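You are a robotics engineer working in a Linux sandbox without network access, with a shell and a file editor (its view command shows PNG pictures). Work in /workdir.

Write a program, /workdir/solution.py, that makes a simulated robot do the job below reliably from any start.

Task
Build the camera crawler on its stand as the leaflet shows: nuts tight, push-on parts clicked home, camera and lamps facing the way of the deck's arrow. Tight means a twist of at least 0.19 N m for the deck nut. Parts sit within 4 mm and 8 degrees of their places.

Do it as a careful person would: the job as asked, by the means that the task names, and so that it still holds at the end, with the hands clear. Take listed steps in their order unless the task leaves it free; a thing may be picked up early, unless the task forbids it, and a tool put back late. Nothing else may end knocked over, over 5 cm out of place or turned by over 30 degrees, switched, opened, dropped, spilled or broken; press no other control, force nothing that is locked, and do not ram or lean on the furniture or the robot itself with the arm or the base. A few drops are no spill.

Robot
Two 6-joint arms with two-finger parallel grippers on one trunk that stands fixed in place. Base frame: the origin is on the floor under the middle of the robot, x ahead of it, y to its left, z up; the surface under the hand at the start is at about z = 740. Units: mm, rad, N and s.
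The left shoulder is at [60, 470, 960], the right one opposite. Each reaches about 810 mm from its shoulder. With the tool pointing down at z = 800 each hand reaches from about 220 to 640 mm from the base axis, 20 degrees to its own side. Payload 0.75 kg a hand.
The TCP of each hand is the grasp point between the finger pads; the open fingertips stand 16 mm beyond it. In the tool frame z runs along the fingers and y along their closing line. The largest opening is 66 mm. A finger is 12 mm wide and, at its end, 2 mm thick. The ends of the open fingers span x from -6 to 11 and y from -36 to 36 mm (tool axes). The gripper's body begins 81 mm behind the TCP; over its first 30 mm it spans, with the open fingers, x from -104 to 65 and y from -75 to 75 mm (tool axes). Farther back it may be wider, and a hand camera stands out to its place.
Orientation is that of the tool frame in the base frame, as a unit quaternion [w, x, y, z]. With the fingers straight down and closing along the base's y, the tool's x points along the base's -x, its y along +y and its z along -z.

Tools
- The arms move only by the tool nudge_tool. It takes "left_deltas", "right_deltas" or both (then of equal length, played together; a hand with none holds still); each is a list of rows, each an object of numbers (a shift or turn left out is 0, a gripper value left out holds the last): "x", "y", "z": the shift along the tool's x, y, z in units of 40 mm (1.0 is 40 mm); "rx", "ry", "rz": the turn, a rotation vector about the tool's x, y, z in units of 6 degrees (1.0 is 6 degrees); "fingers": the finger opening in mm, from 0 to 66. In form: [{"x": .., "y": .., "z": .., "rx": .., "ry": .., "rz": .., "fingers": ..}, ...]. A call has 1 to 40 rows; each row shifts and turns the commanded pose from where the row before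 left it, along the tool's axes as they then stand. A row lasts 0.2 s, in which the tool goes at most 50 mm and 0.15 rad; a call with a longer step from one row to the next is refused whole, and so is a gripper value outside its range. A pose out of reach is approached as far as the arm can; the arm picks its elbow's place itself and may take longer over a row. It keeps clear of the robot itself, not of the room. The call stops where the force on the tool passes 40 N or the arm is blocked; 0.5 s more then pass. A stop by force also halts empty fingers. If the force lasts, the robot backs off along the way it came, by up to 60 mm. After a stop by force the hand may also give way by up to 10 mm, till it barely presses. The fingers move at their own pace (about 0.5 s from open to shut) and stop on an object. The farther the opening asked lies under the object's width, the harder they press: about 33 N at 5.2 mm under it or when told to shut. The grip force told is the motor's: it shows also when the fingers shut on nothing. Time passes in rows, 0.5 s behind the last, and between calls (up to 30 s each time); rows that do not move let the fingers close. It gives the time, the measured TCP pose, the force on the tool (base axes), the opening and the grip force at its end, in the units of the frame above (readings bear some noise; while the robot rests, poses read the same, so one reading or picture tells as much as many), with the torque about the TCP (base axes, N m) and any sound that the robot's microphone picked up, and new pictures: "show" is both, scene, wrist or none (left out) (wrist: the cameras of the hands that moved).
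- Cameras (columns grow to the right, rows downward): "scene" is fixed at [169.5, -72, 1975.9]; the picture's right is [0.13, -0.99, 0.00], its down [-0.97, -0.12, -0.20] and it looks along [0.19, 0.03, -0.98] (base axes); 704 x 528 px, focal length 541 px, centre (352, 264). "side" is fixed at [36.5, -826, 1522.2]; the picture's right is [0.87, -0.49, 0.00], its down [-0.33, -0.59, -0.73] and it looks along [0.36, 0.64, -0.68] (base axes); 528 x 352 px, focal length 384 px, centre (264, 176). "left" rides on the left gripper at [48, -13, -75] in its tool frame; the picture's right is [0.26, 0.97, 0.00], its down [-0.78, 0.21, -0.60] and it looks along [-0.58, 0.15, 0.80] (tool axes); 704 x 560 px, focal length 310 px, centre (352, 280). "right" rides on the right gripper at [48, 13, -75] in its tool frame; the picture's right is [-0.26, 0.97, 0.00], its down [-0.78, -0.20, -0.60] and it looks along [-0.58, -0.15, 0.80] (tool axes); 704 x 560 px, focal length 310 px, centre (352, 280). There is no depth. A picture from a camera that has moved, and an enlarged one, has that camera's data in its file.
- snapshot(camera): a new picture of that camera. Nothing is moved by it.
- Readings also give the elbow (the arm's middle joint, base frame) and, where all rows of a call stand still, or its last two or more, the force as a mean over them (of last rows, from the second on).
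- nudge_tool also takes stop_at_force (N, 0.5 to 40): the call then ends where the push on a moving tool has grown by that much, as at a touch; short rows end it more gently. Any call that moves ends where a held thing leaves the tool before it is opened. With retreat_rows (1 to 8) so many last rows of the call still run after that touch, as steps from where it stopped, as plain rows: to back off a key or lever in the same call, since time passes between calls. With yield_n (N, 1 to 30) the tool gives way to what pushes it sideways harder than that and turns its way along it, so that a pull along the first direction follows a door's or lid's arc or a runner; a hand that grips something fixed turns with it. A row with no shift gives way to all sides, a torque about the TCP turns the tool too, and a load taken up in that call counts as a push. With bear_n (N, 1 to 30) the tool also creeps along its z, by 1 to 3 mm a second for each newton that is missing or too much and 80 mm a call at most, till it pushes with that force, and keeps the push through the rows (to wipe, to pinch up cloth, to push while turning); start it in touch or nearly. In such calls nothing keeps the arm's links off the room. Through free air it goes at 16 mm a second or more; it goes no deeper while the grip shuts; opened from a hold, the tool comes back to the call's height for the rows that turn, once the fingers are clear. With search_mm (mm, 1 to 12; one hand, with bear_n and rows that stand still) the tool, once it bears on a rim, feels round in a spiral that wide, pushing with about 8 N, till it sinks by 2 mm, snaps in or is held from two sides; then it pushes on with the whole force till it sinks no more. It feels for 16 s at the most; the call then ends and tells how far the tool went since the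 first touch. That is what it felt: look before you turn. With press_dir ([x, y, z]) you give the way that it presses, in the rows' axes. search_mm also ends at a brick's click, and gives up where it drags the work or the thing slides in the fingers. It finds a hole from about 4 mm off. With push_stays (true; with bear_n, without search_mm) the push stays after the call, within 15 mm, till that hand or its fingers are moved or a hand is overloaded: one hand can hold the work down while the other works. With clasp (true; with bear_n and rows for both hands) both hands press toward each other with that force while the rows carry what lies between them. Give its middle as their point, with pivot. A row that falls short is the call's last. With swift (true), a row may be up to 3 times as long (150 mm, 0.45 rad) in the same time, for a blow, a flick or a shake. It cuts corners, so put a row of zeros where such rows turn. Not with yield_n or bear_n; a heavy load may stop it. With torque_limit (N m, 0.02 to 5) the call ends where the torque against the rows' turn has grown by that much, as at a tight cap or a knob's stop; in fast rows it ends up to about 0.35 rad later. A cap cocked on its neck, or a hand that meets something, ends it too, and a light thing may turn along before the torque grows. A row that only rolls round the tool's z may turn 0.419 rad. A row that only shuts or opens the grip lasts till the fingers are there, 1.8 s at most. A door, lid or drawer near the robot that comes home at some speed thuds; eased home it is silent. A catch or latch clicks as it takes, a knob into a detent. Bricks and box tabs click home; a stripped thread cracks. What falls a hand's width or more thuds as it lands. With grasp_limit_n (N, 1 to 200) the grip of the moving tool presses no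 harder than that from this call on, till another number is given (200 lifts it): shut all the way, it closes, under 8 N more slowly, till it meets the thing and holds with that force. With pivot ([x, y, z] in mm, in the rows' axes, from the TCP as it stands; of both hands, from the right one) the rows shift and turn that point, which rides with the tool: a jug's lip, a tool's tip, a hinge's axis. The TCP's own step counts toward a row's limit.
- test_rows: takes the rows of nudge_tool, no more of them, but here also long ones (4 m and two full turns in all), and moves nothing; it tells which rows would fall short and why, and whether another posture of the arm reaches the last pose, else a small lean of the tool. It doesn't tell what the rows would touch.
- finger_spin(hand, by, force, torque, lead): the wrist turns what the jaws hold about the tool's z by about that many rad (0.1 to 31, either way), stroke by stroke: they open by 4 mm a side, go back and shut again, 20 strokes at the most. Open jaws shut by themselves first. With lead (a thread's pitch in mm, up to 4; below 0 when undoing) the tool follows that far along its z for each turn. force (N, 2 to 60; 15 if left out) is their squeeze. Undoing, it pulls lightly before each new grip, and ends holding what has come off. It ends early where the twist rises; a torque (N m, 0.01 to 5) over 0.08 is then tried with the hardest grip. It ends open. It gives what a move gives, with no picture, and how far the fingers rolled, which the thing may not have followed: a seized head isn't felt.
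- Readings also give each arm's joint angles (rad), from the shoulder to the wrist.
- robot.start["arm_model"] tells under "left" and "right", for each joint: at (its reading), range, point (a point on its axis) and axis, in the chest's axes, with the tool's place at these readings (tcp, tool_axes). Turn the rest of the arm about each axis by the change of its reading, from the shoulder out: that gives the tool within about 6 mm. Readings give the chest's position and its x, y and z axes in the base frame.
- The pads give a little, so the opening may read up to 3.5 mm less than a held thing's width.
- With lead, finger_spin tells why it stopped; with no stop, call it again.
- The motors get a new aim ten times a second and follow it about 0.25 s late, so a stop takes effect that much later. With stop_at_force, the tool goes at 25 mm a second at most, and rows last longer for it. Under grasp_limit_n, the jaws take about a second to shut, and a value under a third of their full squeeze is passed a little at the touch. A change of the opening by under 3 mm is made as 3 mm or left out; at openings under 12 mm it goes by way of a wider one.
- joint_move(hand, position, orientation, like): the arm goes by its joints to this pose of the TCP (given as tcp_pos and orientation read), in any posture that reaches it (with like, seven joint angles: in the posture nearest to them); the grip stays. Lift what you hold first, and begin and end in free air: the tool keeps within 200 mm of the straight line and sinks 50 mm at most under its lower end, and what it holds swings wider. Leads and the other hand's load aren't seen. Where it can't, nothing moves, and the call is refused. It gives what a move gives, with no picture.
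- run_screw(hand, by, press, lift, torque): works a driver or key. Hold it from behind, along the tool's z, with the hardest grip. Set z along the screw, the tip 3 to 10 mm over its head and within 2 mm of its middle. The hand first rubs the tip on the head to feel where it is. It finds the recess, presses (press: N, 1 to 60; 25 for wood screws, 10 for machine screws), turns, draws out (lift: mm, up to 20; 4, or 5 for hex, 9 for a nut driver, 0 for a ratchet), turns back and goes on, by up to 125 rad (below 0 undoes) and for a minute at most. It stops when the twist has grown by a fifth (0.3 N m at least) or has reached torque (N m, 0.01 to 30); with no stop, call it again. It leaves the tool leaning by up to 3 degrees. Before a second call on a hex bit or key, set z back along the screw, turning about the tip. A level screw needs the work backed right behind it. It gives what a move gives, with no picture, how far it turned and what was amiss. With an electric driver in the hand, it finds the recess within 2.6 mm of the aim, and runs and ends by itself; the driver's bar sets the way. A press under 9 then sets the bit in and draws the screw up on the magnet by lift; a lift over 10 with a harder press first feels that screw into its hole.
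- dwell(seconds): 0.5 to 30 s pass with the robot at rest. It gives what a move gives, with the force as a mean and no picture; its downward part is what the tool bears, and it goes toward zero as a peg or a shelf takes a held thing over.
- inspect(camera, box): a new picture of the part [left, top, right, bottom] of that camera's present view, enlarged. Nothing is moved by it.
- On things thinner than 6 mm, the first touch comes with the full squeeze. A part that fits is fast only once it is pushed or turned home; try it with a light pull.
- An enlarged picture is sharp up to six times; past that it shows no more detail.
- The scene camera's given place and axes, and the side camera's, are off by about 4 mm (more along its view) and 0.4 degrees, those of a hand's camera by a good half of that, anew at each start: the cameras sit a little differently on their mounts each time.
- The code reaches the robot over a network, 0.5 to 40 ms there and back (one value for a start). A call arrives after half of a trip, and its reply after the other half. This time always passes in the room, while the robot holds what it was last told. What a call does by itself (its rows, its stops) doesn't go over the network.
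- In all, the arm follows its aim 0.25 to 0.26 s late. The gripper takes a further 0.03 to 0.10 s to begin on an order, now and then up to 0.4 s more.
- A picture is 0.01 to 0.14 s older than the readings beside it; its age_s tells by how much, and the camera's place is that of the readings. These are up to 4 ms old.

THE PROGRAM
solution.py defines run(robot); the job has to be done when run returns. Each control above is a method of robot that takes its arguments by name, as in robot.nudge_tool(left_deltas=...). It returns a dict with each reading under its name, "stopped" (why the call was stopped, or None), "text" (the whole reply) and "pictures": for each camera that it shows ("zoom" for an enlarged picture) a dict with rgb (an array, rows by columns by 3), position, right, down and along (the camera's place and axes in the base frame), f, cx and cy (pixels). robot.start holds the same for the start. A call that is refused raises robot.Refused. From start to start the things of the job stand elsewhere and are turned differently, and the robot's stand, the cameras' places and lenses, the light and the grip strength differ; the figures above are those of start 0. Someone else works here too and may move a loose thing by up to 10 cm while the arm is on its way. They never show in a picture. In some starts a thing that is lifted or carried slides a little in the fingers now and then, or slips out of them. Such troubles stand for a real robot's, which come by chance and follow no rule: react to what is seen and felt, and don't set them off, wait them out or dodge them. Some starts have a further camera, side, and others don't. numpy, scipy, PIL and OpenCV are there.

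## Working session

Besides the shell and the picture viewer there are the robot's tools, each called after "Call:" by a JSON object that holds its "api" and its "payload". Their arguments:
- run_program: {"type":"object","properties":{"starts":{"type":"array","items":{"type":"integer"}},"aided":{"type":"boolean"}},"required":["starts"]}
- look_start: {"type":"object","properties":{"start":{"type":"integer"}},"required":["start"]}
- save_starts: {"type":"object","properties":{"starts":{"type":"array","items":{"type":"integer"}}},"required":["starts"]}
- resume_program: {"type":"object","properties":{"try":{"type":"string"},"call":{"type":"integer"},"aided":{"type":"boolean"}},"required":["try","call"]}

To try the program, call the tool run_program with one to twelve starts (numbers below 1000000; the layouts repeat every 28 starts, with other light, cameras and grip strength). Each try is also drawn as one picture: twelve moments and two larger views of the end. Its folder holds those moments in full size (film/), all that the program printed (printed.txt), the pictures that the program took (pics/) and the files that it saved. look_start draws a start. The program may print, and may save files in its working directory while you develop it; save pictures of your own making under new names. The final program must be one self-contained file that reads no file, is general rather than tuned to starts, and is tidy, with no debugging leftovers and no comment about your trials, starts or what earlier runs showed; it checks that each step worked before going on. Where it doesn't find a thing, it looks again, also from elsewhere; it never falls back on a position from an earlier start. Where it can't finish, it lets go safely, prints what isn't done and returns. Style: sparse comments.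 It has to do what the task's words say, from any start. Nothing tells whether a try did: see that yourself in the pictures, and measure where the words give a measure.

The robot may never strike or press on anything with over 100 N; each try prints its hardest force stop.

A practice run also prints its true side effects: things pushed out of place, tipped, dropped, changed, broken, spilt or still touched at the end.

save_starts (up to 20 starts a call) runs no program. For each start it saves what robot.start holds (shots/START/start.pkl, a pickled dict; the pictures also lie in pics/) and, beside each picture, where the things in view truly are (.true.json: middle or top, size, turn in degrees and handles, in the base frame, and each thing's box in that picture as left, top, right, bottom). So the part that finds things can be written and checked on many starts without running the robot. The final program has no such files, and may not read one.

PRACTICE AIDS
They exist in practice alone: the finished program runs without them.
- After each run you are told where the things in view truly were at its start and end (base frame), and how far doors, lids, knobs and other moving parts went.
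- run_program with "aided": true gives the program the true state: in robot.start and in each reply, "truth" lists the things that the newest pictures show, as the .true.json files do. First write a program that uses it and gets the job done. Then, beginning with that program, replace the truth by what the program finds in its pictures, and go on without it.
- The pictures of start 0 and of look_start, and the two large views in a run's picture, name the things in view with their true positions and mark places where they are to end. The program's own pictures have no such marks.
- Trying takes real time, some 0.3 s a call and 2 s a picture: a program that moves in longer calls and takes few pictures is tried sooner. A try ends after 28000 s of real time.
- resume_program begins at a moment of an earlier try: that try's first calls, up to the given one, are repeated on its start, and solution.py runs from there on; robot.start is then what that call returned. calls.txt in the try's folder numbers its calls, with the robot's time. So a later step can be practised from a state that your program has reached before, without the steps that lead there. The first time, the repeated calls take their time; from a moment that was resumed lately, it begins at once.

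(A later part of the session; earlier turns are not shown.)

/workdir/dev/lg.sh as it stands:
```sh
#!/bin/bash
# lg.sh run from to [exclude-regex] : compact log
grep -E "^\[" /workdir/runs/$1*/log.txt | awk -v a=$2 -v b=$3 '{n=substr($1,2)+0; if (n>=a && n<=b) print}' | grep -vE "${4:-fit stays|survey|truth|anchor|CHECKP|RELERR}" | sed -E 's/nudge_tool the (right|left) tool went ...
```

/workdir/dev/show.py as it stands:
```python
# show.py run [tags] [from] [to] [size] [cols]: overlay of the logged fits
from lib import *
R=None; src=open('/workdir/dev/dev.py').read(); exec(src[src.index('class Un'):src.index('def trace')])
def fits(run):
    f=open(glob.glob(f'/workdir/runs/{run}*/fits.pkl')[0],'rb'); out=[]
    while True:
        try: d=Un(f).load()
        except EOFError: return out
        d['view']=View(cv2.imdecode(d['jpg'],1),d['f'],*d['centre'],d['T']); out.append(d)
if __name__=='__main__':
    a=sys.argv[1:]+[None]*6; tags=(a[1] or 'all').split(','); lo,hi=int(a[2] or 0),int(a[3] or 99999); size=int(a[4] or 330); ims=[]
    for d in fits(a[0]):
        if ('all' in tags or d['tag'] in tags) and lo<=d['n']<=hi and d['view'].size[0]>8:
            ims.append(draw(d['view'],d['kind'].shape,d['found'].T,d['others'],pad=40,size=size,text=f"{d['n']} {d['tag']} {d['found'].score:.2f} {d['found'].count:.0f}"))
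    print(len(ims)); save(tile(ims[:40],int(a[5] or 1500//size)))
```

```bash
cd /workdir/dev; cat sh2.py; sed -n 100,180p p6_find.py
```

```text
# sh2.py run tags n1,n2-n3 size cols pad
from show import *
a=sys.argv[1:]; ns=set()
for p in a[2].split(','): q=list(map(int,p.split('-'))); ns|=set(range(q[0],q[-1]+1))
size=int(a[3]); ims=[]
for d in fits(a[0]):
    if d['n'] in ns and d['view'].size[0]>8 and (a[1]=='all' or d['tag'] in a[1].split(',')):
        ims.append(draw(d['view'],d['kind'].shape,d['found'].T,d['others'],pad=int(a[5]) if len(a)>5 else 60,size=size,text=f"{d['n']} {d['tag']} {d['found'].score:.2f} {d['found'].count:.0f}"))
print(len(ims)); save(tile(ims[:36],int(a[4])))
        T = T if step is None else frame(middle + step[0] * EZ, rot(np.r_[step[1:], 0])) @ frame(-middle) @ T
    return T


def seek_thing(view, kind, T, prior, others, mm, turns=(0,)):
    """Like seek; the gleam on a nut that lies on its side can pass for its edge, so that is also tried to either side."""
    fits = [seek(view, kind.shape, T, prior, others, mm, turns)]
    if kind is NUT and abs(T[2, 2]) < 0.7 and fits[0].score > 0.3:
        side = np.cross(fits[0].T[:3, 2], EZ)
        fits += [seek(view, kind.shape, frame(d * side) @ S, prior, others, 2)
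                 for S, d in ((T, 0), *((fits[0].T, d) for d in (-7, -3.5, 3.5, 7)))]
    return max(fits, key=lambda f: f.score)


def fit_lying(view, kind, T, terrain, others, mm):
    """Fit a thing that lies about, and most likely lies level."""
    def search(T, prior, mm):
        return seek_thing(view, kind, T, prior, others, mm, (0, -12, 12) if mm > 8 else (0,))

    def sunk(T):
        points = apply(T, kind.shape.skin)
        return np.percentile(terrain.under(points) - points[:, 2], 97)

    eye, found = view.T[:3, 3], search(T, spread((mm, mm, 5), 8), mm)
    rests = [(S, 3) for S in restings(kind, found.T, terrain, eye, 25)]
    rests += [(S, mm) for S in restings(kind, T, terrain, eye, 14) if found.score < 0.55 or kind is NUT]
    levels = [search(S, spread((mm, mm, 0.5), (0.5, 0.5, 5)), mm) for S, mm in rests]
    level = max((f for f in levels if sunk(f.T) < 4), key=lambda f: f.score, default=None)
    best = max(found.score, level.score if level else 0)
    if best < 0.65 and np.ptp(terrain.under(apply(found.T, kind.shape.skin))) > 3:
        leaning = max((search(tipped(kind, S, terrain), spread((mm, mm, 1), (1.5, 1.5, 5)), mm) for S in (T, found.T)), key=lambda f: f.score)
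        if leaning.score > 1.12 * best:
            return leaning
    if level and level.score > (0.7 if sunk(found.T) > 2.5 else 0.9) * found.score:
        return level
    return found._replace(T=slid(kind, found.T, eye, np.clip(sunk(found.T), 0, 3)))


def paint_odds(rgb):
    """For each pixel, the log odds of each paint against the bare ground, and how much it looks like the table."""
    rgb = rgb.astype(np.float32)
    hue, light = tint(rgb), np.log(rgb.mean(-1) + 1)

    def like(centre, width, lo, hi, glare=0.0):
        centre = centre * np.clip(hue @ centre / (centre @ centre), 1 - glare, 1)[..., None]
        off = ((hue - centre) ** 2).sum(-1) / width ** 2 + (light - np.clip(light, np.log(lo), np.log(hi))) ** 2 / 0.01
        return (1 + off / 6) ** -4

    table = like(tint(TABLE_GREY), 0.035, 112, 176)
    likes = [like(TINTS[p], HUE[p], *LIGHT[p], 0.35 * (p <= GREEN)) for p in range(len(HUE))]
    ground = table + likes[WOOD] + 0.25 * like(tint(TABLE_GREY), 0.04, 80, 120)
    odds = [np.log((a + 0.04) / ((table if p == WOOD else ground) + 0.04)) for p, a in enumerate(likes)]
    odds[METAL] = np.maximum(odds[METAL], 0.2)
    return np.clip(np.dstack(odds), -2, 2.5).astype(np.float32), table


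def marked(view, kind, T, others=()):
    """From -1 to 1: whether the kind's mark shows where this pose puts it; 0 where the view can't tell."""
    if kind not in MARKS:
        return 0.0
    normal, inside, beside, _ = MARKS[kind]
    facing = unit(apply(inv(T), view.T[:3, 3]) - inside.mean(0)) @ normal
    colours = []
    for points in (inside, beside):
        c = apply(inv(view.T) @ T, points + normal)
        seen = view.shows(apply(T, points), 2) & (cast([(kind.shape, T), *others], view.T, c / c[:, 2:])[0] > c[:, 2] - 2)
        if facing < 0.12 or seen.mean() < 0.3:
            return 0.0
        colours.append(view.sample(view.pixels(apply(T, points[seen]))).mean(0) + 15)
    contrast = np.log(colours[0][0] / colours[1][0]) * (1 if kind in (BATTERY, RECEIVER) else -1)
    if kind is LAMP:
        contrast = 1.5 * (0.38 - tint(colours[0])[1])
    return float(np.clip(contrast / 0.16 - 1, -1, 1) * min(1, facing / 0.35))


def lookalikes(kind, T):
    return [T] + [T @ S for S in (MARKS[kind].lookalikes if kind in MARKS else ())]


class Thing:
    """Something on the table; votes gather the evidence for each of its lookalike poses."""
```

```bash
cd /workdir/dev; python3 sh2.py 057_start2033 look,stays 308,322-327,347 420 3 120; sed -n 1,100p p6_find.py
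```

```text
3


# ---------------------------------------------------------------- finding things

AREA_LO, AREA_HI = np.array([190, -720]), np.array([900, 940])
TRUNK_FRONT, TRUNK_TOP = 174, 900
HUE = np.array([0.1, 0.17, 0.15, 0.09, 0.05, 0.13, 0.055, 0.05, 0.09, 0.04, 0.07])
LIGHT = np.array([(70, 190), (35, 140), (45, 200), (50, 170), (45, 135), (60, 185), (75, 195), (32, 105), (8, 66),
                  (178, 255), (60, 255)])


def relief(shape, T):
    """The corner cell and the heights of the shape's top on a 1 mm grid."""
    corners = apply(T, shape.corners.reshape(-1, 3))
    lo, hi = np.floor(corners.min(0)[:2]).astype(int), np.ceil(corners.max(0)[:2]).astype(int) + 1
    heights = np.full(hi - lo, TABLE, np.float32)
    for s, box_corners in zip(shape.solids, corners.reshape(-1, 8, 3)):
        a, b = np.floor(box_corners.min(0)[:2]).astype(int), np.ceil(box_corners.max(0)[:2]).astype(int) + 1
        x, y = np.mgrid[a[0]:b[0], a[1]:b[1]]
        eye, down = apply(inv(T), np.stack([x, y, np.full(x.shape, 2000)], -1)), -T[2, :3]
        slope = s.planes[:, :3] @ down + 1e-9
        t = -(eye @ s.planes[:, :3].T + s.planes[:, 3]) / slope
        enter, leave = t[..., slope < 0].max(-1, initial=0), t[..., slope > 0].min(-1, initial=1e6)
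        if s.axis:
            w = unit(s.axis[1] - s.axis[0])
            o, e = np.cross(eye - s.axis[0], w), np.cross(down, w) + 1e-6
            disc = (o @ e) ** 2 - e @ e * ((o * o).sum(-1) - s.radius ** 2)
            root = np.sqrt(np.maximum(disc, 0))
            enter, leave = np.maximum(enter, (-o @ e - root) / (e @ e)), np.minimum(leave, (root - o @ e) / (e @ e))
        patch = heights[a[0] - lo[0]:b[0] - lo[0], a[1] - lo[1]:b[1] - lo[1]]
        np.maximum(patch, np.where(enter < leave, 2000 - enter, 0), out=patch)
    return lo, heights


class Terrain:
    """The heights of things on the table, on a 1 mm grid."""

    def __init__(self, things):
        self.heights = np.full(AREA_HI - AREA_LO, TABLE, np.float32)
        self.wider = {0: self.heights}
        for thing in things:
            if thing.relief is None or not np.allclose(thing.relief[0], thing.T, atol=2e-3):
                thing.relief = thing.T, *relief(thing.shape, thing.T)
            corner, heights = thing.relief[1] - AREA_LO, thing.relief[2]
            a, b = np.maximum(corner, 0), np.minimum(corner + heights.shape, self.heights.shape)
            if (b > a).all():
                patch, (i, j), (k, m) = self.heights[a[0]:b[0], a[1]:b[1]], a - corner, b - corner
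                np.maximum(patch, heights[i:k, j:m], out=patch)

    def under(self, points, margin=0):
        if margin not in self.wider:
            disc = cv2.getStructuringElement(cv2.MORPH_ELLIPSE, (2 * margin + 1,) * 2)
            self.wider[margin] = cv2.dilate(self.heights, disc)
        return lookup(self.wider[margin], points)

    def room(self, points, margin=0):
        """How high the lowest of the points stands over what lies within the margin of it, be that the robot's trunk."""
        return (points[..., 2] - np.where(points[..., 0] < TRUNK_FRONT + margin / 2, TRUNK_TOP, self.under(points, margin))).min(-1)


def lookup(grid, points):
    cell = np.clip((points[..., :2] - AREA_LO + 0.5).astype(int), 0, np.array(grid.shape) - 1)
    return grid[cell[..., 0], cell[..., 1]]


def slid(kind, T, eye, rise):
    """The pose moved along the line of sight from eye till it has risen so far."""
    sight = apply(T, kind.shape.middle) - eye
    return frame(sight * rise / min(sight[2], -0.4 * norm(sight))) @ T


def restings(kind, T, terrain, eye, degrees):
    """The resting pose next to T, on the line of sight from eye, on each level of the ground there."""
    up = min((rest[2, :3] @ S[:3, :3].T for rest in kind.rests for S in kind.twins), key=lambda u: -u @ T[2, :3])
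    if angle(up, T[2, :3]) > degrees:
        return []
    middle = apply(T, kind.shape.middle)
    T = frame(middle, align(T[:3, :3] @ up, EZ)) @ frame(-middle) @ T
    points = apply(T, kind.shape.skin)
    low = points[:, 2].min()
    levels, counts = np.unique(terrain.under(points[points[:, 2] < low + 1]).round(), return_counts=True)
    return [slid(kind, T, eye, level - low) for level in levels[np.argsort(-counts)[:2]] if abs(level - low) < 14]


def settled(kind, T, terrain, eye):
    """The resting pose next to T where the thing lies on level ground, else T."""
    for rest in restings(kind, T, terrain, eye, 14):
        points = apply(rest, kind.shape.skin)
        if np.ptp(terrain.under(points[points[:, 2] < points[:, 2].min() + 1], 2)) < 1 and terrain.room(points) > -0.5:
            return rest
    return T


def tipped(kind, T, terrain):
    """The pose tipped and lowered till the thing rests on uneven ground."""
    for _ in range(3):
        points, middle = apply(T, kind.shape.skin), apply(T, kind.shape.middle)
        levers = np.c_[np.ones(len(points)), np.cross(points - middle, EZ)[:, :2]]
        step = linprog((1, 0, 0), -levers, points[:, 2] - terrain.under(points), bounds=((-99, 99), (-0.1, 0.1), (-0.1, 0.1))).x
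        T = T if step is None else frame(middle + step[0] * EZ, rot(np.r_[step[1:], 0])) @ frame(-middle) @ T
```

```bash
cd /workdir/dev; sed -n 216,396p p6_find.py
```

```text
class Finder:
    """Finds things in a white-balanced view, given those that are known already and points where there are none."""

    def __init__(self, view, known, ghosts=()):
        self.view, self.known = view, []
        self.small = view.shrunk(1.8 / view.grain(view.on_level(view.size / 2, TABLE)))
        self.odds, table = paint_odds(self.small.rgb)
        v, u = np.indices(table.shape) + 0.5
        ground = self.small.on_level(np.dstack([u, v]), TABLE)[..., :2]
        self.within_reach = np.min([np.linalg.norm(ground - shoulder(side)[:2], axis=2) for side in SIDES], 0) < 770
        self.bare = ((table > 0.12) & ((ground > AREA_LO) & (ground < AREA_HI)).all(-1)).astype(np.uint8)
        labels, stats = cv2.connectedComponentsWithStats(cv2.morphologyEx(self.bare, cv2.MORPH_OPEN, np.ones((5, 5))))[1:3]
        large = (stats[:, 4] > 0.15 * stats[1:, 4].max(initial=1))[labels] & (labels > 0)
        self.top = np.zeros_like(self.bare)
        if large.any():
            cv2.fillConvexPoly(self.top, cv2.convexHull(cv2.findNonZero(large.astype(np.uint8))), 1)
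        self.open = (cv2.dilate(self.top, np.ones((25, 25))) > 0) & (self.small.render(view.hidden) == ANY)
        for point in ghosts:
            self.open &= np.linalg.norm(np.dstack([u, v]) - self.small.pixels(point), axis=2) > 14
        self.rims = cv2.erode(self.top, np.ones((5, 5))) == 0
        self.odds[self.rims] *= np.where(np.arange(len(HUE)) < WOOD, 0.5, 0).astype(np.float32)
        blue = cv2.morphologyEx((self.odds[..., BLUE] > np.where(self.rims, 0.8, 1.6)).astype(np.uint8), cv2.MORPH_CLOSE, np.ones((7, 7)))
        for contour in cv2.findContours(blue, cv2.RETR_EXTERNAL, cv2.CHAIN_APPROX_SIMPLE)[0]:
            cut_off = (contour < 2).any() or (contour > self.small.size - 3).any()
            if cv2.contourArea(contour) * 1.8 ** 2 > (1500 if cut_off else 6500):
                cloth = cv2.fillConvexPoly(0 * blue, cv2.convexHull(contour), 1)
                self.open[cv2.dilate(cloth, np.ones((7, 7))) > 0] = self.top[cv2.dilate(cloth, np.ones((61, 61))) > 0] = 0
        for thing in known:
            self.accept(thing)

    def ground(self):
        """Where the bare table and what stands on it are, on the terrain's grid."""
        x, y = np.mgrid[AREA_LO[0]:AREA_HI[0], AREA_LO[1]:AREA_HI[1]]
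        uv = self.small.pixels(np.dstack([x, y, np.full(x.shape, TABLE)])).astype(np.float32)
        return cv2.remap(self.top, uv, None, cv2.INTER_NEAREST)

    def accept(self, thing):
        self.known.append(thing)
        covered = (self.small.render([(thing.shape, thing.T)]) != ANY).astype(np.uint8)
        if thing.kind in (RACK, BOARD):
            self.odds[covered > 0, WOOD] = 0
            line = outline(self.small, thing.shape, thing.T)
            u, v = self.small.pixels(apply(thing.T, line.points)).astype(int).T
            covered[:] = 0
            covered[v, u] = 1
        else:
            self.open &= cv2.dilate(covered, np.ones((21, 21) if thing.kind is LEAFLET else (3, 3))) == 0
        self.rims |= cv2.dilate(covered, np.ones((5, 5))) > 0

    def reopen(self):
        """Search also where the known things don't look as they should."""
        paints = self.small.render([(t.shape, t.T) for t in self.known if t.kind not in FIXTURES] + self.view.hidden)
        odd = (paints < METAL) & (np.take_along_axis(self.odds, np.minimum(paints, METAL)[..., None], 2)[..., 0] < 0)
        odd = cv2.dilate(cv2.morphologyEx(odd.astype(np.uint8), cv2.MORPH_OPEN, np.ones((4, 4))), np.ones((9, 9))) > 0
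        self.open, self.rims = self.open | odd, self.rims & ~odd

    def peaks(self, signal, size, most):
        signal = cv2.GaussianBlur(signal * self.open, (0, 0), size)
        found, first = [], signal.max()
        while len(found) < most and signal.max() > 0.25 * first:
            found.append(cv2.minMaxLoc(signal)[3])
            cv2.circle(signal, found[-1], max(int(3.2 * size), 8), 0, -1)
        return np.array(found).reshape(-1, 2) + 0.5

    def seeds(self, kind, most):
        """The likeliest pixels for that kind, by its key paint."""
        size = {WHEEL: 7, CAMERA: 5, BAR: 3, ANTENNA: 3}.get(kind, kind.shape.reach / 6)
        return self.peaks(np.maximum(self.odds[..., kind.key], 0), size, most)

    def nut_seeds(self, most):
        """The likeliest pixels for a nut's hole, a dark spot in a grey disc, and for a nut on its side, by mere contrast."""
        rgb = cv2.GaussianBlur(self.small.rgb.astype(np.float32), (0, 0), 0.7)
        light = np.log(rgb.mean(2) + 10)
        disc = light - 2 * np.linalg.norm(tint(rgb), axis=2)
        ring = np.min([np.roll(disc, step, (0, 1)) for step in ((0, 4), (0, -4), (4, 0), (-4, 0), *grid((-3, 3), (-3, 3)))], 0)
        return (self.peaks(np.maximum(ring - light, 0) * self.within_reach, 0.6, most),
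                self.peaks(np.abs(light - cv2.GaussianBlur(light, (0, 0), 3)) * ~self.rims * self.within_reach, 3.6, most + 3))

    def support(self, kind, T):
        """From 0 to 1: how well the paints are where this pose puts them."""
        paints = self.small.render([(kind.shape, T)])
        v, u = np.nonzero(paints != ANY)
        return float((self.odds[v, u, paints[v, u]] * self.open[v, u]).sum()) * self.small.grain(T[:3, 3]) ** 2

    def guesses(self, kind, seed):
        """Poses near the seed, best first, from matching the kind's silhouettes in paint."""
        reach, middle = kind.shape.reach, self.small.on_level(seed, TABLE + 15)
        k = max(1, round(min(reach / 16, 9) / self.small.grain(middle)))
        r = int(1.15 * reach / self.small.grain(middle) / k) + 1
        paints = np.unique(kind.shape.paint)
        corner = seed.astype(int) - 2 * r * k
        v, u = (np.clip(corner[i] + np.arange(4 * r * k) + 1, 0, self.small.size[i] + 1) for i in (1, 0))
        window = np.pad(self.odds[..., paints] * self.open[..., None], ((1, 1), (1, 1), (0, 0)))[np.ix_(v, u)]
        window = window.reshape(4 * r, k, 4 * r, k, -1).mean((1, 3))
        lens = View(np.zeros((2 * r, 2 * r, 3)), self.small.f / k, *((self.small.centre - corner) / k - r), self.small.T)
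        yaws = range(-24, 25, 6) if kind in FIXTURES else range(0, 360, 15)
        found = []
        for n, rest in enumerate(kind.rests):
            ground = self.small.on_level(seed, TABLE + 4 + apply(rest, kind.shape.middle)[2]) * (1, 1, 0) + (0, 0, TABLE + 4)
            tried = []
            for yaw in yaws:
                T = frame(ground) @ turn(EZ, yaw) @ rest
                if tried and (np.abs((T @ kind.twins)[:, None, :3, :3] - tried).max((2, 3)) < 0.02).any():
                    continue
                tried.append(T[:3, :3])
                mask = (lens.render([(kind.shape, T)])[..., None] == paints).astype(np.float32)
                _, best, _, at = cv2.minMaxLoc(cv2.matchTemplate(window, mask, cv2.TM_CCORR))
                c = apply(T, kind.shape.middle)
                found.append(Find(best * lens.grain(c) ** 2 * (1 - 0.01 * n), frame(lens.on_level(lens.pixels(c) + at - r, c[2]) - c) @ T))
        return sorted(found, key=lambda f: -f.merit)

    def lay(self, kind, T, terrain):
        """The pose slid along the line of sight till it lies on the terrain."""
        for _ in range(2):
            points = apply(T, kind.shape.skin)
            sunk = np.sort(terrain.under(points) - points[:, 2])[-4] if kind not in FIXTURES else TABLE - T[2, 3]
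            T = slid(kind, T, self.view.T[:3, 3], sunk)
        return T

    def refine(self, kind, T, mm):
        others = [(t.shape, t.T) for t in self.known if t.kind not in FIXTURES and norm(t.middle - T[:3, 3]) < 250]
        flat = kind in (*FIXTURES, STAND)
        prior = spread((15, 15, 0.1), (0.05, 0.05, 8)) if flat else spread((10, 10, 2), 3 if kind is NUT else 9)
        view = self.view.shrunk(kind.shape.reach / 150 / self.view.grain(T[:3, 3]))
        return seek_thing(view, kind, T, prior, others + self.view.hidden, mm, (-5, 0, 5) if kind in (STAND, CHASSIS, DECK) else (0,))

    def shortlist(self, kind, count, thorough):
        """Rough poses that are worth fitting."""
        if kind is NUT:
            holes, spots = ([frame(self.small.on_level(seed, TABLE + z) - (0, 0, z)) for seed in seeds]
                            for z, seeds in zip((25, 15), self.nut_seeds(count + 2)))
            return ([T @ way for T in holes + spots * thorough for way in kind.rests[::2]]
                    + [T @ S @ kind.rests[1] for T in spots * thorough for S in spins(20)])
        seeds = self.seeds(kind, count + (kind is RACK if kind in FIXTURES else 3 + 3 * thorough))
        if kind is RACK:
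            seeds = sorted(seeds, key=lambda seed: self.small.on_level(seed, TABLE)[1])[:1]
        pools = [self.guesses(kind, seed) for seed in seeds]
        poses = []
        for pool in pools:
            picked = []
            for merit, T in pool:
                if merit < max(0.75 * pool[0].merit, 0.35 * max(p[0].merit for p in pools)) or len(picked) > len(kind.rests) + 3 * (kind in FIXTURES):
                    break
                if all(norm(gap(kind.twin_near(T, S), S) * (1, 1, 1, 50, 50, 50)) > 20 for S in picked):
                    picked.append(T)
            poses += picked
        return poses

    def take(self, kind, count, poses, mm, lenient=False):
        """Fit the poses and accept up to count of them."""
        pool, things = [], []
        for T in poses:
            F = self.refine(kind, T, mm)
            least = (0.12 if kind in FIXTURES else 0.6 if kind is NUT else 0.3) * (1 if not lenient else 0.76 if kind is NUT else 0.7)
            if F.score > least and F.count > 35 * (kind is NUT):
                merit = (F.score - 0.8 * least) * F.count * (1 if kind is NUT else self.support(kind, F.T))
                pool += [Find(merit * (1 + 0.45 * marked(self.view, kind, S)), S) for S in lookalikes(kind, F.T)]
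        for merit, T in sorted(pool, key=lambda f: -f.merit):
            thing = Thing(kind, T)
            uv = self.small.pixels(apply(T, kind.shape.skin)).clip(0, self.small.size - 1).astype(int)
            if len(things) < count and merit > 0.3 * max(f.merit for f in pool) > 0 and (kind in FIXTURES or self.open[uv[:, 1], uv[:, 0]].mean() > 0.5):
                things.append(thing)
                self.accept(thing)
        return things

    def find(self, kind, count):
        """Up to count new things of that kind."""
        fixtures = [t for t in self.known if t.kind in FIXTURES]
        places = [t.T @ T for t in fixtures if t.kind is RACK for T in RACK_PLACES.get(kind, ())]
        places = [T for T in places if all(t.kind is not kind or norm(t.T[:3, 3] - T[:3, 3]) > 15 for t in self.known)]
        things = self.take(kind, count, places, 5)
        terrain = Terrain([t for t in self.known if t.kind in (*FIXTURES, STAND) or t.on_stand is not None])
        for thorough in (False, False, True):
            if len(things) < count:
                poses = [self.lay(kind, T, terrain) for T in self.shortlist(kind, count - len(things), thorough)]
                things += self.take(kind, count - len(things), poses, 10 + kind.shape.reach / 15, thorough)
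        for thing in things if kind not in FIXTURES else ():
            thing.T = settled(kind, thing.T, terrain, self.view.T[:3, 3])
        return things
```

View /workdir/pics/m.png

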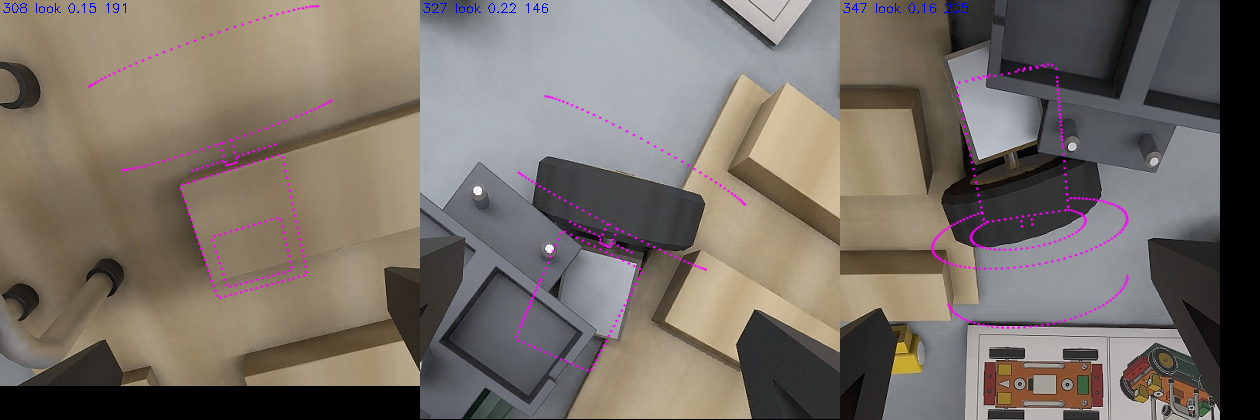

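```bash
cd /workdir/dev; ./lg.sh 057_start2032 1505 1645 "anchor|CHECKP|RELERR|heldfar|fit stays|survey|seated deck|base deck|truth|agreement" 170; python3 sh2.py 057_start2032 look,seated 1553-1564,1581,1601,1624 320 4 60
```

```text
[1505] hover roll bar [-2.7 1.6 13.6 -0.3 0.6 0.1] w8.60
[1506] down roll bar [-3. 1.7 7.9 -0.5 1. 0.2] w8.60
[1507] down roll bar [-3.9 3.8 6.9 -0.1 1.2 0.4] w8.60
[1511] hover roll bar [-3.3 -0.3 15.8 -0.6 0.7 0.3] w8.60
[1512] down roll bar [-2.1 0.2 7.5 -0.1 -0.2 -0.2] w8.60
[1513] down roll bar [-3.8 0.6 5.6 0.3 -0. -0.1] w8.60
[1514] down roll bar [-3.5 2.6 5. 0.9 -0.4 -0.2] w8.60
[1515] held roll bar 0.60 42 [-9.3 0.1 -4.5 0.2 -6.9 -0.4] at [414.7 -115.3 840.3] 
[1515] seen roll bar [6.5 0.5 6.4 -0.5 -7.1 -1.] w8.60
[1519] held roll bar 0.71 41 [-0.8 0.6 0.3 -0.2 0.5 -0.3] at [419.9 -176.9 920.2] 
[1525] held roll bar 0.55 40 [0.5 -0.2 0.1 0.1 0.5 0.1] at [409.6 -114.5 852.3] 
[1529] hover roll bar [1.2 2.5 14.6 0.4 0.1 -0.1] w8.60
[1530] down roll bar [0. 2.2 9.1 0.4 0.3 -0.2] w8.60
[1531] down roll bar [0.3 2.7 9.1 0.4 0.3 -0.2] w8.60
[1535] hover roll bar [-0.8 2.3 15.1 0.5 0.3 -0.2] w8.60
[1536] down roll bar [1.3 2.6 8.7 0.6 -0.3 -0.2] w8.60
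[1537] down roll bar [-1. 5.4 7.5 1.1 -0.1 -0.2] w8.60
[1541] hover roll bar [1.7 1.4 15.7 0.1 -0.5 -0.2] w8.60
[1542] down roll bar [2. 1.7 8.6 -0. -0.2 0.3] w8.60
[1543] down roll bar [1.2 1.6 5.8 -0.1 0. 0.2] w8.60
[1544] down roll bar [2. 1.9 0.2 -0.4 0.2 0.1] w8.60
[1545] held roll bar 0.62 42 [-0.4 -0.1 0.2 0. 0.1 0.1] at [410.6 -113.7 834.1] 
[1545] seen roll bar [2.3 1.8 -0.2 -0.4 0.3 0.] w8.60
[1552] seated roll bar 0.14 190 [-0.3 -0.3 -0.6 0.8 -0.4 -0.3]
[1552] seated roll bar 0.21 196 [3.7 -2.3 -1.5 -0.6 15.8 -7.5]
[1555] seated roll bar 0.15 216 [-0.1 0.3 7.5 -2.5 0.8 0.2]
[1555] seated roll bar 0.19 195 [16.9 0. -7.4 -4.2 0.3 -1.6]
[1558] seated roll bar 0.12 200 [-0.3 0.5 3.3 -11.9 0.1 0.3]
[1558] seated roll bar 0.22 179 [1.9 14.7 19.8 10.2 -11.2 5.8]
[1564] TROUBLE the roll bar is not home 
[1581] look roll bar 0.13 180 [-5.9 0.5 1.3 -5.2 -4.9 -14.7] at [473.7 -146.5 918.7] 
[1581] TROUBLE the roll bar is not where it was 
[1593] crawler deck 0.52 521 [-0.1 1. -0. -0. 0. 0.1] at [414.9 -75.2 830.] 
[1601] look roll bar 0.14 177 [-5.8 0.6 1.1 -5.9 -4.9 -16.3] at [473.6 -146.6 918.9] 
[1601] TROUBLE the roll bar is not where it was 
[1619] seated bumper 0.51 138 [-1.4 0.3 0.1 0. -0.9 0.2]
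[1622] seated bumper 0.50 150 [-1.4 0. -0.5 0.2 0.6 0.1]
[1624] look roll bar 0.16 195 [8.8 26.6 3.6 12.5 3.2 14.9] at [488.6 -120.8 920.7] 
[1624] TROUBLE the roll bar is not where it was 
[1636] crawler deck 0.53 520 [-0.6 0.1 -0. -0. 0. 0.] at [414.9 -75.1 829.9] 
[1641] look roll bar 0.18 181 [0.6 30.7 0.1 13. 1.2 10.2] at [481.6 -118.8 917.7] 
[1641] TROUBLE the roll bar is not where it was 
11
```

View /workdir/pics/m.png

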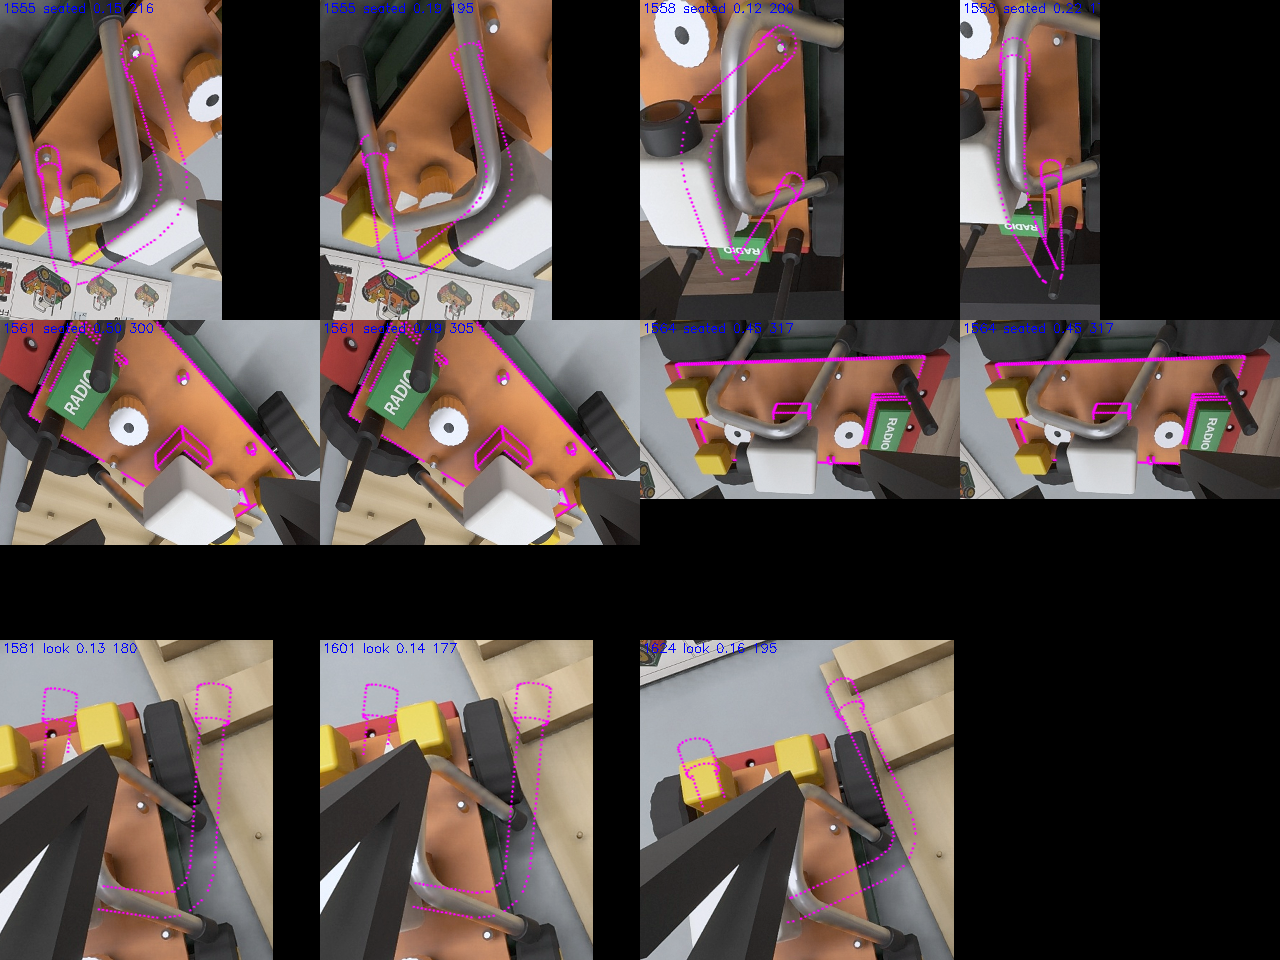

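```bash
cd /workdir/dev; ./lg.sh 057_start2032 1440 1505 "anchor|CHECKP|RELERR|fit stays|survey|truth|agreement" 170; python3 sh2.py 057_start2032 held,look 1440-1545 320 4 60
```

```text
[1440] down roll bar [-0. -1.6 5.2 0.4 -0.9 -0.2] w8.60
[1441] down roll bar [-1.4 -2.3 2.2 0.2 -0.7 0.2] w8.60
[1442] down roll bar [-0.7 -3.4 0.2 -0. -0.6 -0.1] w8.60
[1443] held roll bar 0.59 43 [-7.9 0. -1.7 0.1 -5.2 -0.8] at [415.3 -120.3 835.5] 
[1443] seen roll bar [7.1 -4.7 1.5 -1. -5.8 0.5] w8.60
[1447] held roll bar 0.68 45 [0.2 -4.2 -0.2 2.6 -0.9 0.3] at [410.5 -121.7 896.4] 
[1448] base deck 0.57 142 [-0.1 -0.1 -0.3 -0. -0. -0.] at [414.6 -76. 829.5] 
[1451] held roll bar 0.75 41 [-0.5 -2.3 -0.9 1.5 -0.2 0.3] at [408.8 -118.3 853.6] 
[1452] base deck 0.49 81 [0.2 -0.1 -0.2 -0. -0. 0.] at [414.9 -76. 829.6] 
[1455] hover roll bar [2.5 -0.1 15.8 -0.1 -0.1 -0.] w8.60
[1456] down roll bar [2.1 3. 13.6 0.8 -0.4 -0.1] w8.60
[1457] down roll bar [1. 1.8 13.1 0.3 -0. 0.] w8.60
[1461] hover roll bar [1.7 -0.9 14.2 -0.1 -0.1 -0.] w8.60
[1462] down roll bar [2.6 3.1 12.3 0.7 -0.6 -0.3] w8.60
[1463] down roll bar [2.8 3.4 12.3 0.8 -0.8 -0.2] w8.60
[1467] hover roll bar [1.8 -1.1 13.9 0.8 -0.1 -0.2] w8.60
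[1468] down roll bar [3.3 -1.1 7.5 0.5 0.1 0.1] w8.60
[1469] down roll bar [3.3 -1.3 4.2 0.3 0.3 -0.1] w8.60
[1470] down roll bar [4.1 0.1 2. 0.4 0.3 -0.1] w8.60
[1471] down roll bar [5.1 1. 1.8 0.5 0.3 0.2] w8.60
[1472] held roll bar 0.89 35 [-10.7 -6.1 -3.9 3.9 -7.6 0.6] at [423.8 -123. 836.9] 
[1472] seen roll bar [15.1 -7.1 3. -4.7 -6.5 -0.6] w8.60
[1476] held roll bar 0.88 38 [-1.5 0.2 -0.7 -0. -0.5 -0.2] at [416.4 -123.1 898.3] 
[1477] base deck 0.46 168 [-0.2 0.1 -0.2 -0. -0. -0.] at [414.7 -75.9 829.6] 
[1480] held roll bar 0.81 38 [-0.5 -0.1 -0.8 0.2 -0.4 -0.] at [408.4 -116. 853.9] 
[1481] base deck 0.46 198 [-0.2 -0.2 -0.1 -0. -0. 0.1] at [414.5 -76.1 829.7] 
[1484] hover roll bar [-2.2 -0.6 14.8 -0.4 0.2 -0.] w8.60
[1485] down roll bar [-1.6 -0.1 9.3 -0.2 -0.1 -0.] w8.60
[1486] down roll bar [-1.7 1.9 8.5 0.2 -0.1 0.1] w8.60
[1490] hover roll bar [-1.8 -1.1 14.2 -0.2 -0.4 -0.] w8.60
[1491] down roll bar [-2. 1.1 8.5 0.4 -0.4 -0.4] w8.60
[1492] down roll bar [-2.6 3.9 7.8 1. -0.4 0.] w8.60
[1496] hover roll bar [-0.7 0.6 14.6 0.5 -1.2 -0.4] w8.60
[1497] down roll bar [-0.8 -0.1 8. 0.1 -0.7 -0.1] w8.60
[1498] down roll bar [-0.8 1.9 7.5 0.5 -0.7 -0.2] w8.60
[1502] hover roll bar [-0.9 0.9 14.6 -0.1 -0.3 -0.] w8.60
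[1503] down roll bar [-1.5 0.7 7.7 -0.4 0.2 0.2] w8.60
[1504] down roll bar [-2.4 1.7 7.5 -0.1 0.3 0.1] w8.60
[1505] hover roll bar [-2.7 1.6 13.6 -0.3 0.6 0.1] w8.60
10
```

View /workdir/pics/m.png

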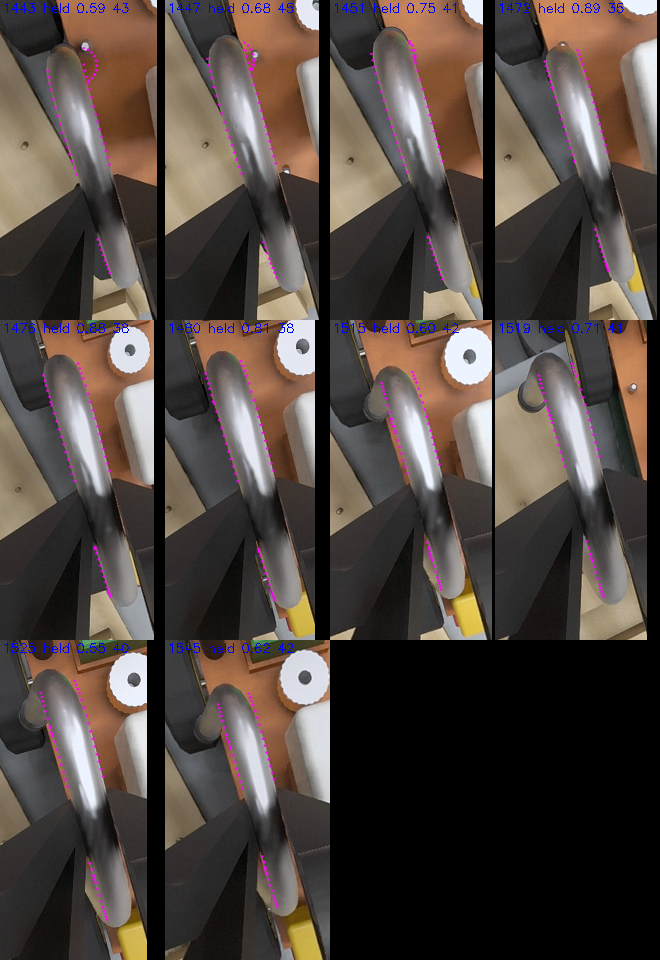

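```bash
cd /workdir/dev; ./lg.sh 057_start2036 1415 1840 "anchor|CHECKP|RELERR|heldfar|fit stays|survey|seated deck|base deck|truth|agreement|fit held|hover|bumper" 150 | head -150
```

```text
[1415] down lamp [-1.1 0.7 8.4 -0.8 0.3 -0.2] w22.80
[1420] down lamp [-0.4 3.2 11.5 -0.7 0.4 -0.2] w22.80
[1421] down lamp [-0.5 2.6 11.6 -0.7 0.4 -0.5] w22.80
[1426] down lamp [-1.7 3.5 11.6 0.6 -0.4 0.2] w22.80
[1427] down lamp [-2.2 2.4 11.6 0.6 -0.6 0.3] w22.80
[1430] down lamp [-1.2 0.4 10.3 0.3 -0.9 0.4] w22.80
[1431] down lamp [-1.2 0.4 9.9 0.4 -0.7 0.2] w22.80
[1436] down lamp [-1.8 -0.3 10. 0.6 -1. 0.3] w22.80
[1437] down lamp [-1.8 -0.1 10.1 0.8 -1.1 0.6] w22.80
[1438] TEXT : [-0.4, -3.8, -4.9]
[1438] felt lamp [-0.7 -2. 5.5 4.4 -3.8 2.5] w22.80
[1439] seen lamp [-2.9 -0.9 5.1 6.7 0.4 2.] w22.80
[1440] push 5 10.16 [12.3 8.7 19.7] 22.80
[1441] push 9 10.06 [3. -2.5 19.1] 22.80
[1442] push 13 9.86 [12.5 9. 27.7] 22.80
[1443] push 17 9.56 [15.2 11. 30.3] 22.80
[1444] push 21 9.24 [15.8 11. 33.3] 22.80
[1445] TEXT nudge_tool : the force on the tool passed its limit at 40 N CMD=MEAS
[1445] TROUBLE the right arm was stopped: : the force on the tool passed its limit at 40 N (the readings are from after the stop); the commanded pose 
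[1476] look lamp 0.36 102 [-1.6 6.8 -0.7 2.8 2.2 0.7] at [511.4 -472.7 776.] [0.5 -0.4 -0.1 -0.6]
[1478] look lamp 0.46 105 [-2.7 -5.5 11.4 2.5 -6.9 -1.5] at [508.7 -478.2 787.4] [0.5 -0.5 -0.3 -0.7]
[1485] pinch 26.60 29 [0.6 -0.2 0.7 0.2 0. -0.1]
[1502] look lamp 0.45 87 [-1.1 2.9 0.4 -0.1 -0.1 0.4] at [432.3 -521.2 752.1] [0.2 -0.5 -0.9 -0.7]
[1504] look lamp 0.34 101 [1.8 -1.3 -0.3 0.1 0.1 0.4] at [434.1 -522.5 751.8] [0.1 -0.5 -1. -2.2]
[1506] look lamp 0.45 78 [-0.7 1.5 0.6 -0.2 -0.2 -2.5] at [433.4 -521. 752.4] [1.1 -1. -1.2 -3.8]
[1513] pinch 27.00 29 [-0.7 0.1 -0.3 0.1 0.1 0.1]
[1529] down lamp [0.4 0.1 7.8 -0.2 0.1 0.] w27.00
[1530] down lamp [-1.1 0.4 2.7 -0.4 0.4 0.4] w27.00
[1531] down lamp [0.2 0.4 -0.8 -0.4 0.3 0.4] w27.00
[1532] seen lamp [0.3 0.5 -0.8 0. -0.1 0.5] w27.00
[1533] push 5 4.08 [-1.3 -1. 5.7] 27.00
[1534] push 9 4.07 [0. 1.3 10.3] 27.00
[1535] push 13 4.06 [3.2 1.6 15.8] 27.00
[1536] push 17 3.93 [6.7 3.3 19.1] 27.00
[1537] push 21 4.02 [2.3 2.1 21.4] 27.00
[1538] push 25 3.91 [5.8 2.6 26.6] 27.00
[1547] seated lamp 0.46 95 [0.5 -0.2 0.3 0.1 -0.6 0.5]
[1547] seated lamp 0.47 85 [2.6 0.9 5.7 4.4 0.7 0.]
[1550] seated lamp 0.37 73 [-0.3 0.3 -1. -0.8 -0.1 0.6]
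[1550] seated lamp 0.36 77 [-1.4 1.5 7. 6.6 4.4 4.1]
[1559] push 5 16.26 [-1.4 -2.2 12.4] 5.70
[1560] push 9 16.18 [4.9 4.2 18.8] 5.70
[1561] push 13 16.18 [-6.5 -4.7 19.2] 5.70
[1562] push 17 16.07 [9.3 6.9 28.2] 5.70
[1563] push 21 16.07 [-1.1 -1.5 28.3] 5.70
[1564] push 25 14.83 [10.9 6.3 34.] 5.70
[1565] push 25 14.04 [6.8 4.4 32.5] 5.70
[1566] pat 11.38
[1572] seated lamp 0.49 66 [-0. 0.5 -1.1 0.5 -0.5 0.6]
[1572] seated lamp 0.50 64 [0.4 0.9 -1. 2.2 -2. 1.7]
[1575] seated lamp 0.46 71 [-0.1 0.5 4.1 -2. -4.2 0.3]
[1575] seated lamp 0.46 59 [-2. -1.2 7.5 -6. -6.9 -1.7]
[1581] push 5 15.87 [-3.5 -3.3 11.5] 6.10
[1582] push 9 15.78 [5.2 5.2 19.3] 6.10
[1583] push 13 15.78 [5.6 5.3 22.9] 6.10
[1584] push 17 15.78 [0.2 0.5 25.3] 6.10
[1585] push 21 15.45 [6.7 5.9 30.8] 6.10
[1586] push 25 14.82 [5.6 3.4 32.2] 6.10
[1587] pat 11.25
[1593] seated lamp 0.45 94 [0.7 0.5 0.1 -0. -0.1 0.8]
[1593] seated lamp 0.45 94 [3.1 0.7 5.2 2.1 0.2 1.]
[1596] seated lamp 0.36 84 [-0.7 -0.1 7.3 -8.5 -1.8 -0.3]
[1596] seated lamp 0.36 77 [-1.6 1.8 6.6 6.4 5. 3.4]
[1599] seated lamp 0.43 75 [0.1 0.5 -1.2 -0.2 0.2 0.5]
[1599] seated lamp 0.31 74 [-3.2 1. 5.4 0.1 4.4 -23.2]
[1605] push 5 15.73 [4.3 3.7 14.9] 4.20
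[1606] push 9 15.73 [5.7 5.5 17.9] 4.20
[1607] push 13 16.03 [2.9 2.4 21.8] 4.20
[1608] push 17 15.92 [4.2 4. 26.9] 4.20
[1609] push 21 15.52 [-4. -3.1 27.3] 4.20
[1610] push 25 14.50 [7.1 6. 31.9] 4.20
[1611] push 25 13.90 [3.6 2.2 31.1] 4.20
[1612] pat 11.33
[1619] seated lamp 0.39 63 [0.4 -0.1 -1.6 -0.6 -0.2 0.1]
[1619] seated lamp 0.28 72 [1.6 -3.9 5.6 -15.4 -5.7 5.5]
[1623] seated lamp 0.42 62 [-0.2 -0.1 -1.2 0.5 0.2 0.9]
[1623] seated lamp 0.22 80 [-5.1 -3.8 11. -1. 14.5 -1.6]
[1626] seated lamp 0.40 72 [0.9 0.8 1.7 -0.5 -0.8 0.1]
[1626] seated lamp 0.44 59 [-0.8 -0.2 5.1 -3.4 -6.3 -1.]
[1626] TROUBLE the lamp is not home 
[1649] look lamp 0.48 71 [-0.2 0.6 0.7 -0.5 -0. 0.1] at [482. -125.4 833.1] [0. 0. 0. 0.]
[1651] look lamp 0.46 91 [0.4 -0.1 -0.1 -0.2 0.1 0.3] at [482.4 -125.5 833.1] [0. -0.1 -0.8 -1.7]
[1653] look lamp 0.51 72 [-0. 2.4 0. 0.4 -0.1 -0.9] at [482.4 -123.1 833.1] [0.9 -0.6 -0.8 -2.5]
[1660] pinch 27.00 29 [-0.9 -1. -0.6 -0.2 0.2 -0.]
[1667] TROUBLE the lamp has swung in the fingers 
[1704] look lamp 0.38 51 [-0.4 2.1 -0. 0.1 0. 0.1] at [491.2 -96.8 834.] [0. -0.9 -0.9 -1.]
[1714] pinch 22.40 24 [1.6 1.8 4.4 0.8 -0.6 -0.]
[1729] look lamp 0.42 69 [-2.2 2.6 0. 0.1 0.1 -3.1] at [511.4 -477.1 740.] [-0.2 -0.9 -3. -1.3]
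[1735] pinch 27.00 29 [-0.2 -0.9 -0.6 -0.1 0. -0.1]
[1750] down lamp [-0.7 -1.3 8.1 -0.2 0.1 -0.2] w27.00
[1751] down lamp [0.9 -0.3 5.2 -0. -0.2 -0.3] w27.00
[1752] down lamp [-0.2 -0.5 0.8 -0.2 0.1 0.1] w27.00
[1753] seen lamp [0.1 -0.3 -0.5 0.6 -0.4 0.1] w27.00
[1754] push 5 3.33 [2.4 2.2 8.4] 27.00
[1755] push 9 3.35 [-2.9 -3.1 11.7] 27.00
[1756] push 13 3.26 [5.3 4.9 17.7] 27.00
[1757] push 17 3.28 [6.4 5.8 20.9] 27.00
[1758] push 21 3.19 [8.2 6.1 26.2] 27.00
[1759] push 25 3.09 [1.2 2.1 29.1] 27.00
[1767] seated lamp 0.48 70 [0.4 0.9 -1.3 -2. 0.2 -0.]
[1767] seated lamp 0.35 86 [0.5 0.4 10.3 4.4 4.9 5.4]
[1770] seated lamp 0.55 66 [0.5 0.4 -1.5 -1.5 1.2 1.3]
[1778] push 5 5.26 [5. 4.3 7.1] 4.60
[1779] push 5 4.72 [0.5 1.2 9.4] 4.60
[1780] push 9 3.15 [-0.7 -0.7 13.6] 4.60
[1781] push 9 3.14 [0.1 -0.3 14.4] 4.60
[1782] push 13 2.99 [-7.9 -6.4 16.2] 4.60
[1783] push 17 1.88 [0.1 -0.8 22.6] 4.60
[1784] push 21 -27.74 [-0.3 -1.6 12.1] 4.60
[1785] pat -32.92
[1791] seated lamp 0.11 66 [0.4 -0.4 0.6 0.3 0.3 -0.]
[1791] seated lamp 0.33 62 [4.1 -19.3 -1.6 -9.6 -4.3 -6.3]
[1795] seated lamp 0.27 75 [0.6 0.5 11.8 13.5 -1.3 0.2]
[1795] seated lamp 0.27 76 [0.9 -3.5 6.5 15.3 -6. 5.]
[1798] seated lamp 0.17 81 [-0.5 -0.4 7.5 2.2 -0.7 0.2]
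[1798] seated lamp 0.28 74 [-6.1 -10.7 3.8 -8. 11.5 -14.2]
[1798] TROUBLE the lamp is not home 
[1833] look lamp 0.03 92 [5. -2.8 -0. 0. -0. -1.2] at [279.2 -448.2 753.7] [0. -0.8 -0.9 0.]
[1833] TROUBLE the lamp is not where it was 
```

```bash
cd /workdir/dev; ./lg.sh 057_start2036 1330 1415 "anchor|CHECKP|RELERR|heldfar|fit stays|survey|seated deck|base deck|truth|agreement|hover|bumper" 170 | grep -E "lamp" | head -30; python3 sh2.py 057_start2036 look,held,seated 1375-1400,1439,1476,1502,1532,1547,1550,1572,1593,1649,1704,1753,1767,1791,1833 250 6 50
```

```text
[1330] down lamp [-1.4 0.8 11.2 -0.2 -0.6 0.2] w22.80
[1334] down lamp [0.2 -1.2 12.2 0.4 -0.8 0.2] w22.80
[1335] down lamp [0.8 -0.5 12.5 0.5 -1. 0.3] w22.80
[1336] felt lamp [2.3 1.7 12.5 1.4 -2.3 1.2] w22.80
[1337] held lamp 0.62 38 [-3.9 -0.1 -0. 0.3 -6.1 0.2] at [507.2 -67.2 845.2] [-0.6 -17.3 -5.1 -5.6]
[1337] seen lamp [-1.1 3.3 11.2 4.3 3.1 1.2] w22.80
[1342] held lamp 0.74 41 [4.2 0. 0.3 -0.2 6.8 0.1] at [502.4 -65.4 899.1] [-0.6 -17.3 -5.1 -5.6]
[1347] held lamp 0.66 40 [0.4 0. 0.1 -0. 0.8 -0.1] at [510. -70.4 851.7] [-0.6 -17.3 -5.1 -5.6]
[1352] down lamp [2.9 0.6 12.1 0.5 -0.6 -0.1] w22.80
[1353] down lamp [3.2 0.2 12.3 0.4 -1. 0.1] w22.80
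[1358] down lamp [3.1 -1. 12.2 -0.4 -0.6 -0.2] w22.80
[1359] down lamp [3.2 -0.1 12.2 -0.2 -0.5 -0.3] w22.80
[1364] down lamp [3.4 -1.3 12. -0.1 0.2 -0.3] w22.80
[1365] down lamp [4.2 -0.3 11.9 -0.2 0.1 0.2] w22.80
[1369] down lamp [2.8 -0.1 11.9 -0.1 0.6 -0.3] w22.80
[1370] down lamp [2.7 -0.2 11.9 -0.1 0.6 -0.3] w22.80
[1375] down lamp [2.4 1.7 11.8 -0. 0.8 0.] w22.80
[1376] down lamp [2.3 1.6 11.8 -0. 0.8 -0.1] w22.80
[1381] down lamp [1.7 -0.1 12. 0.7 -0.2 0.2] w22.80
[1382] down lamp [1.7 -0.2 12. 0.7 -0.3 0.3] w22.80
[1387] down lamp [3. -2. 11.9 0.6 -0.8 0.3] w22.80
[1388] down lamp [3.1 -1.7 12. 0.8 -1. 0.5] w22.80
[1389] felt lamp [5.7 0.6 12.4 2.3 -2.8 1.5] w22.80
[1390] held lamp 0.72 41 [-1.1 -0. -0.2 0. -2. -0.1] at [513.7 -68.6 846.2] [-0.6 -17.3 -5.1 -5.6]
[1390] seen lamp [4.7 1. 12.2 3. -0.9 1.7] w22.80
[1395] held lamp 0.60 40 [0.1 0.2 -0.1 -0.4 0. -0.] at [500.1 -65.7 899.9] [-0.6 -17.3 -5.1 -5.6]
[1400] held lamp 0.70 43 [0.3 -0. 0.2 0.1 0.6 -0.1] at [509.5 -68.9 852.2] [-0.6 -17.3 -5.1 -5.6]
[1405] down lamp [0.1 2.4 11.7 0.6 -0.3 0.] w22.80
[1406] down lamp [-0.8 1.2 11.8 0.3 -0.3 0.1] w22.80
[1408] down lamp [-1.1 1.3 11.6 0.1 -0.1 -0.] w22.80
23
```

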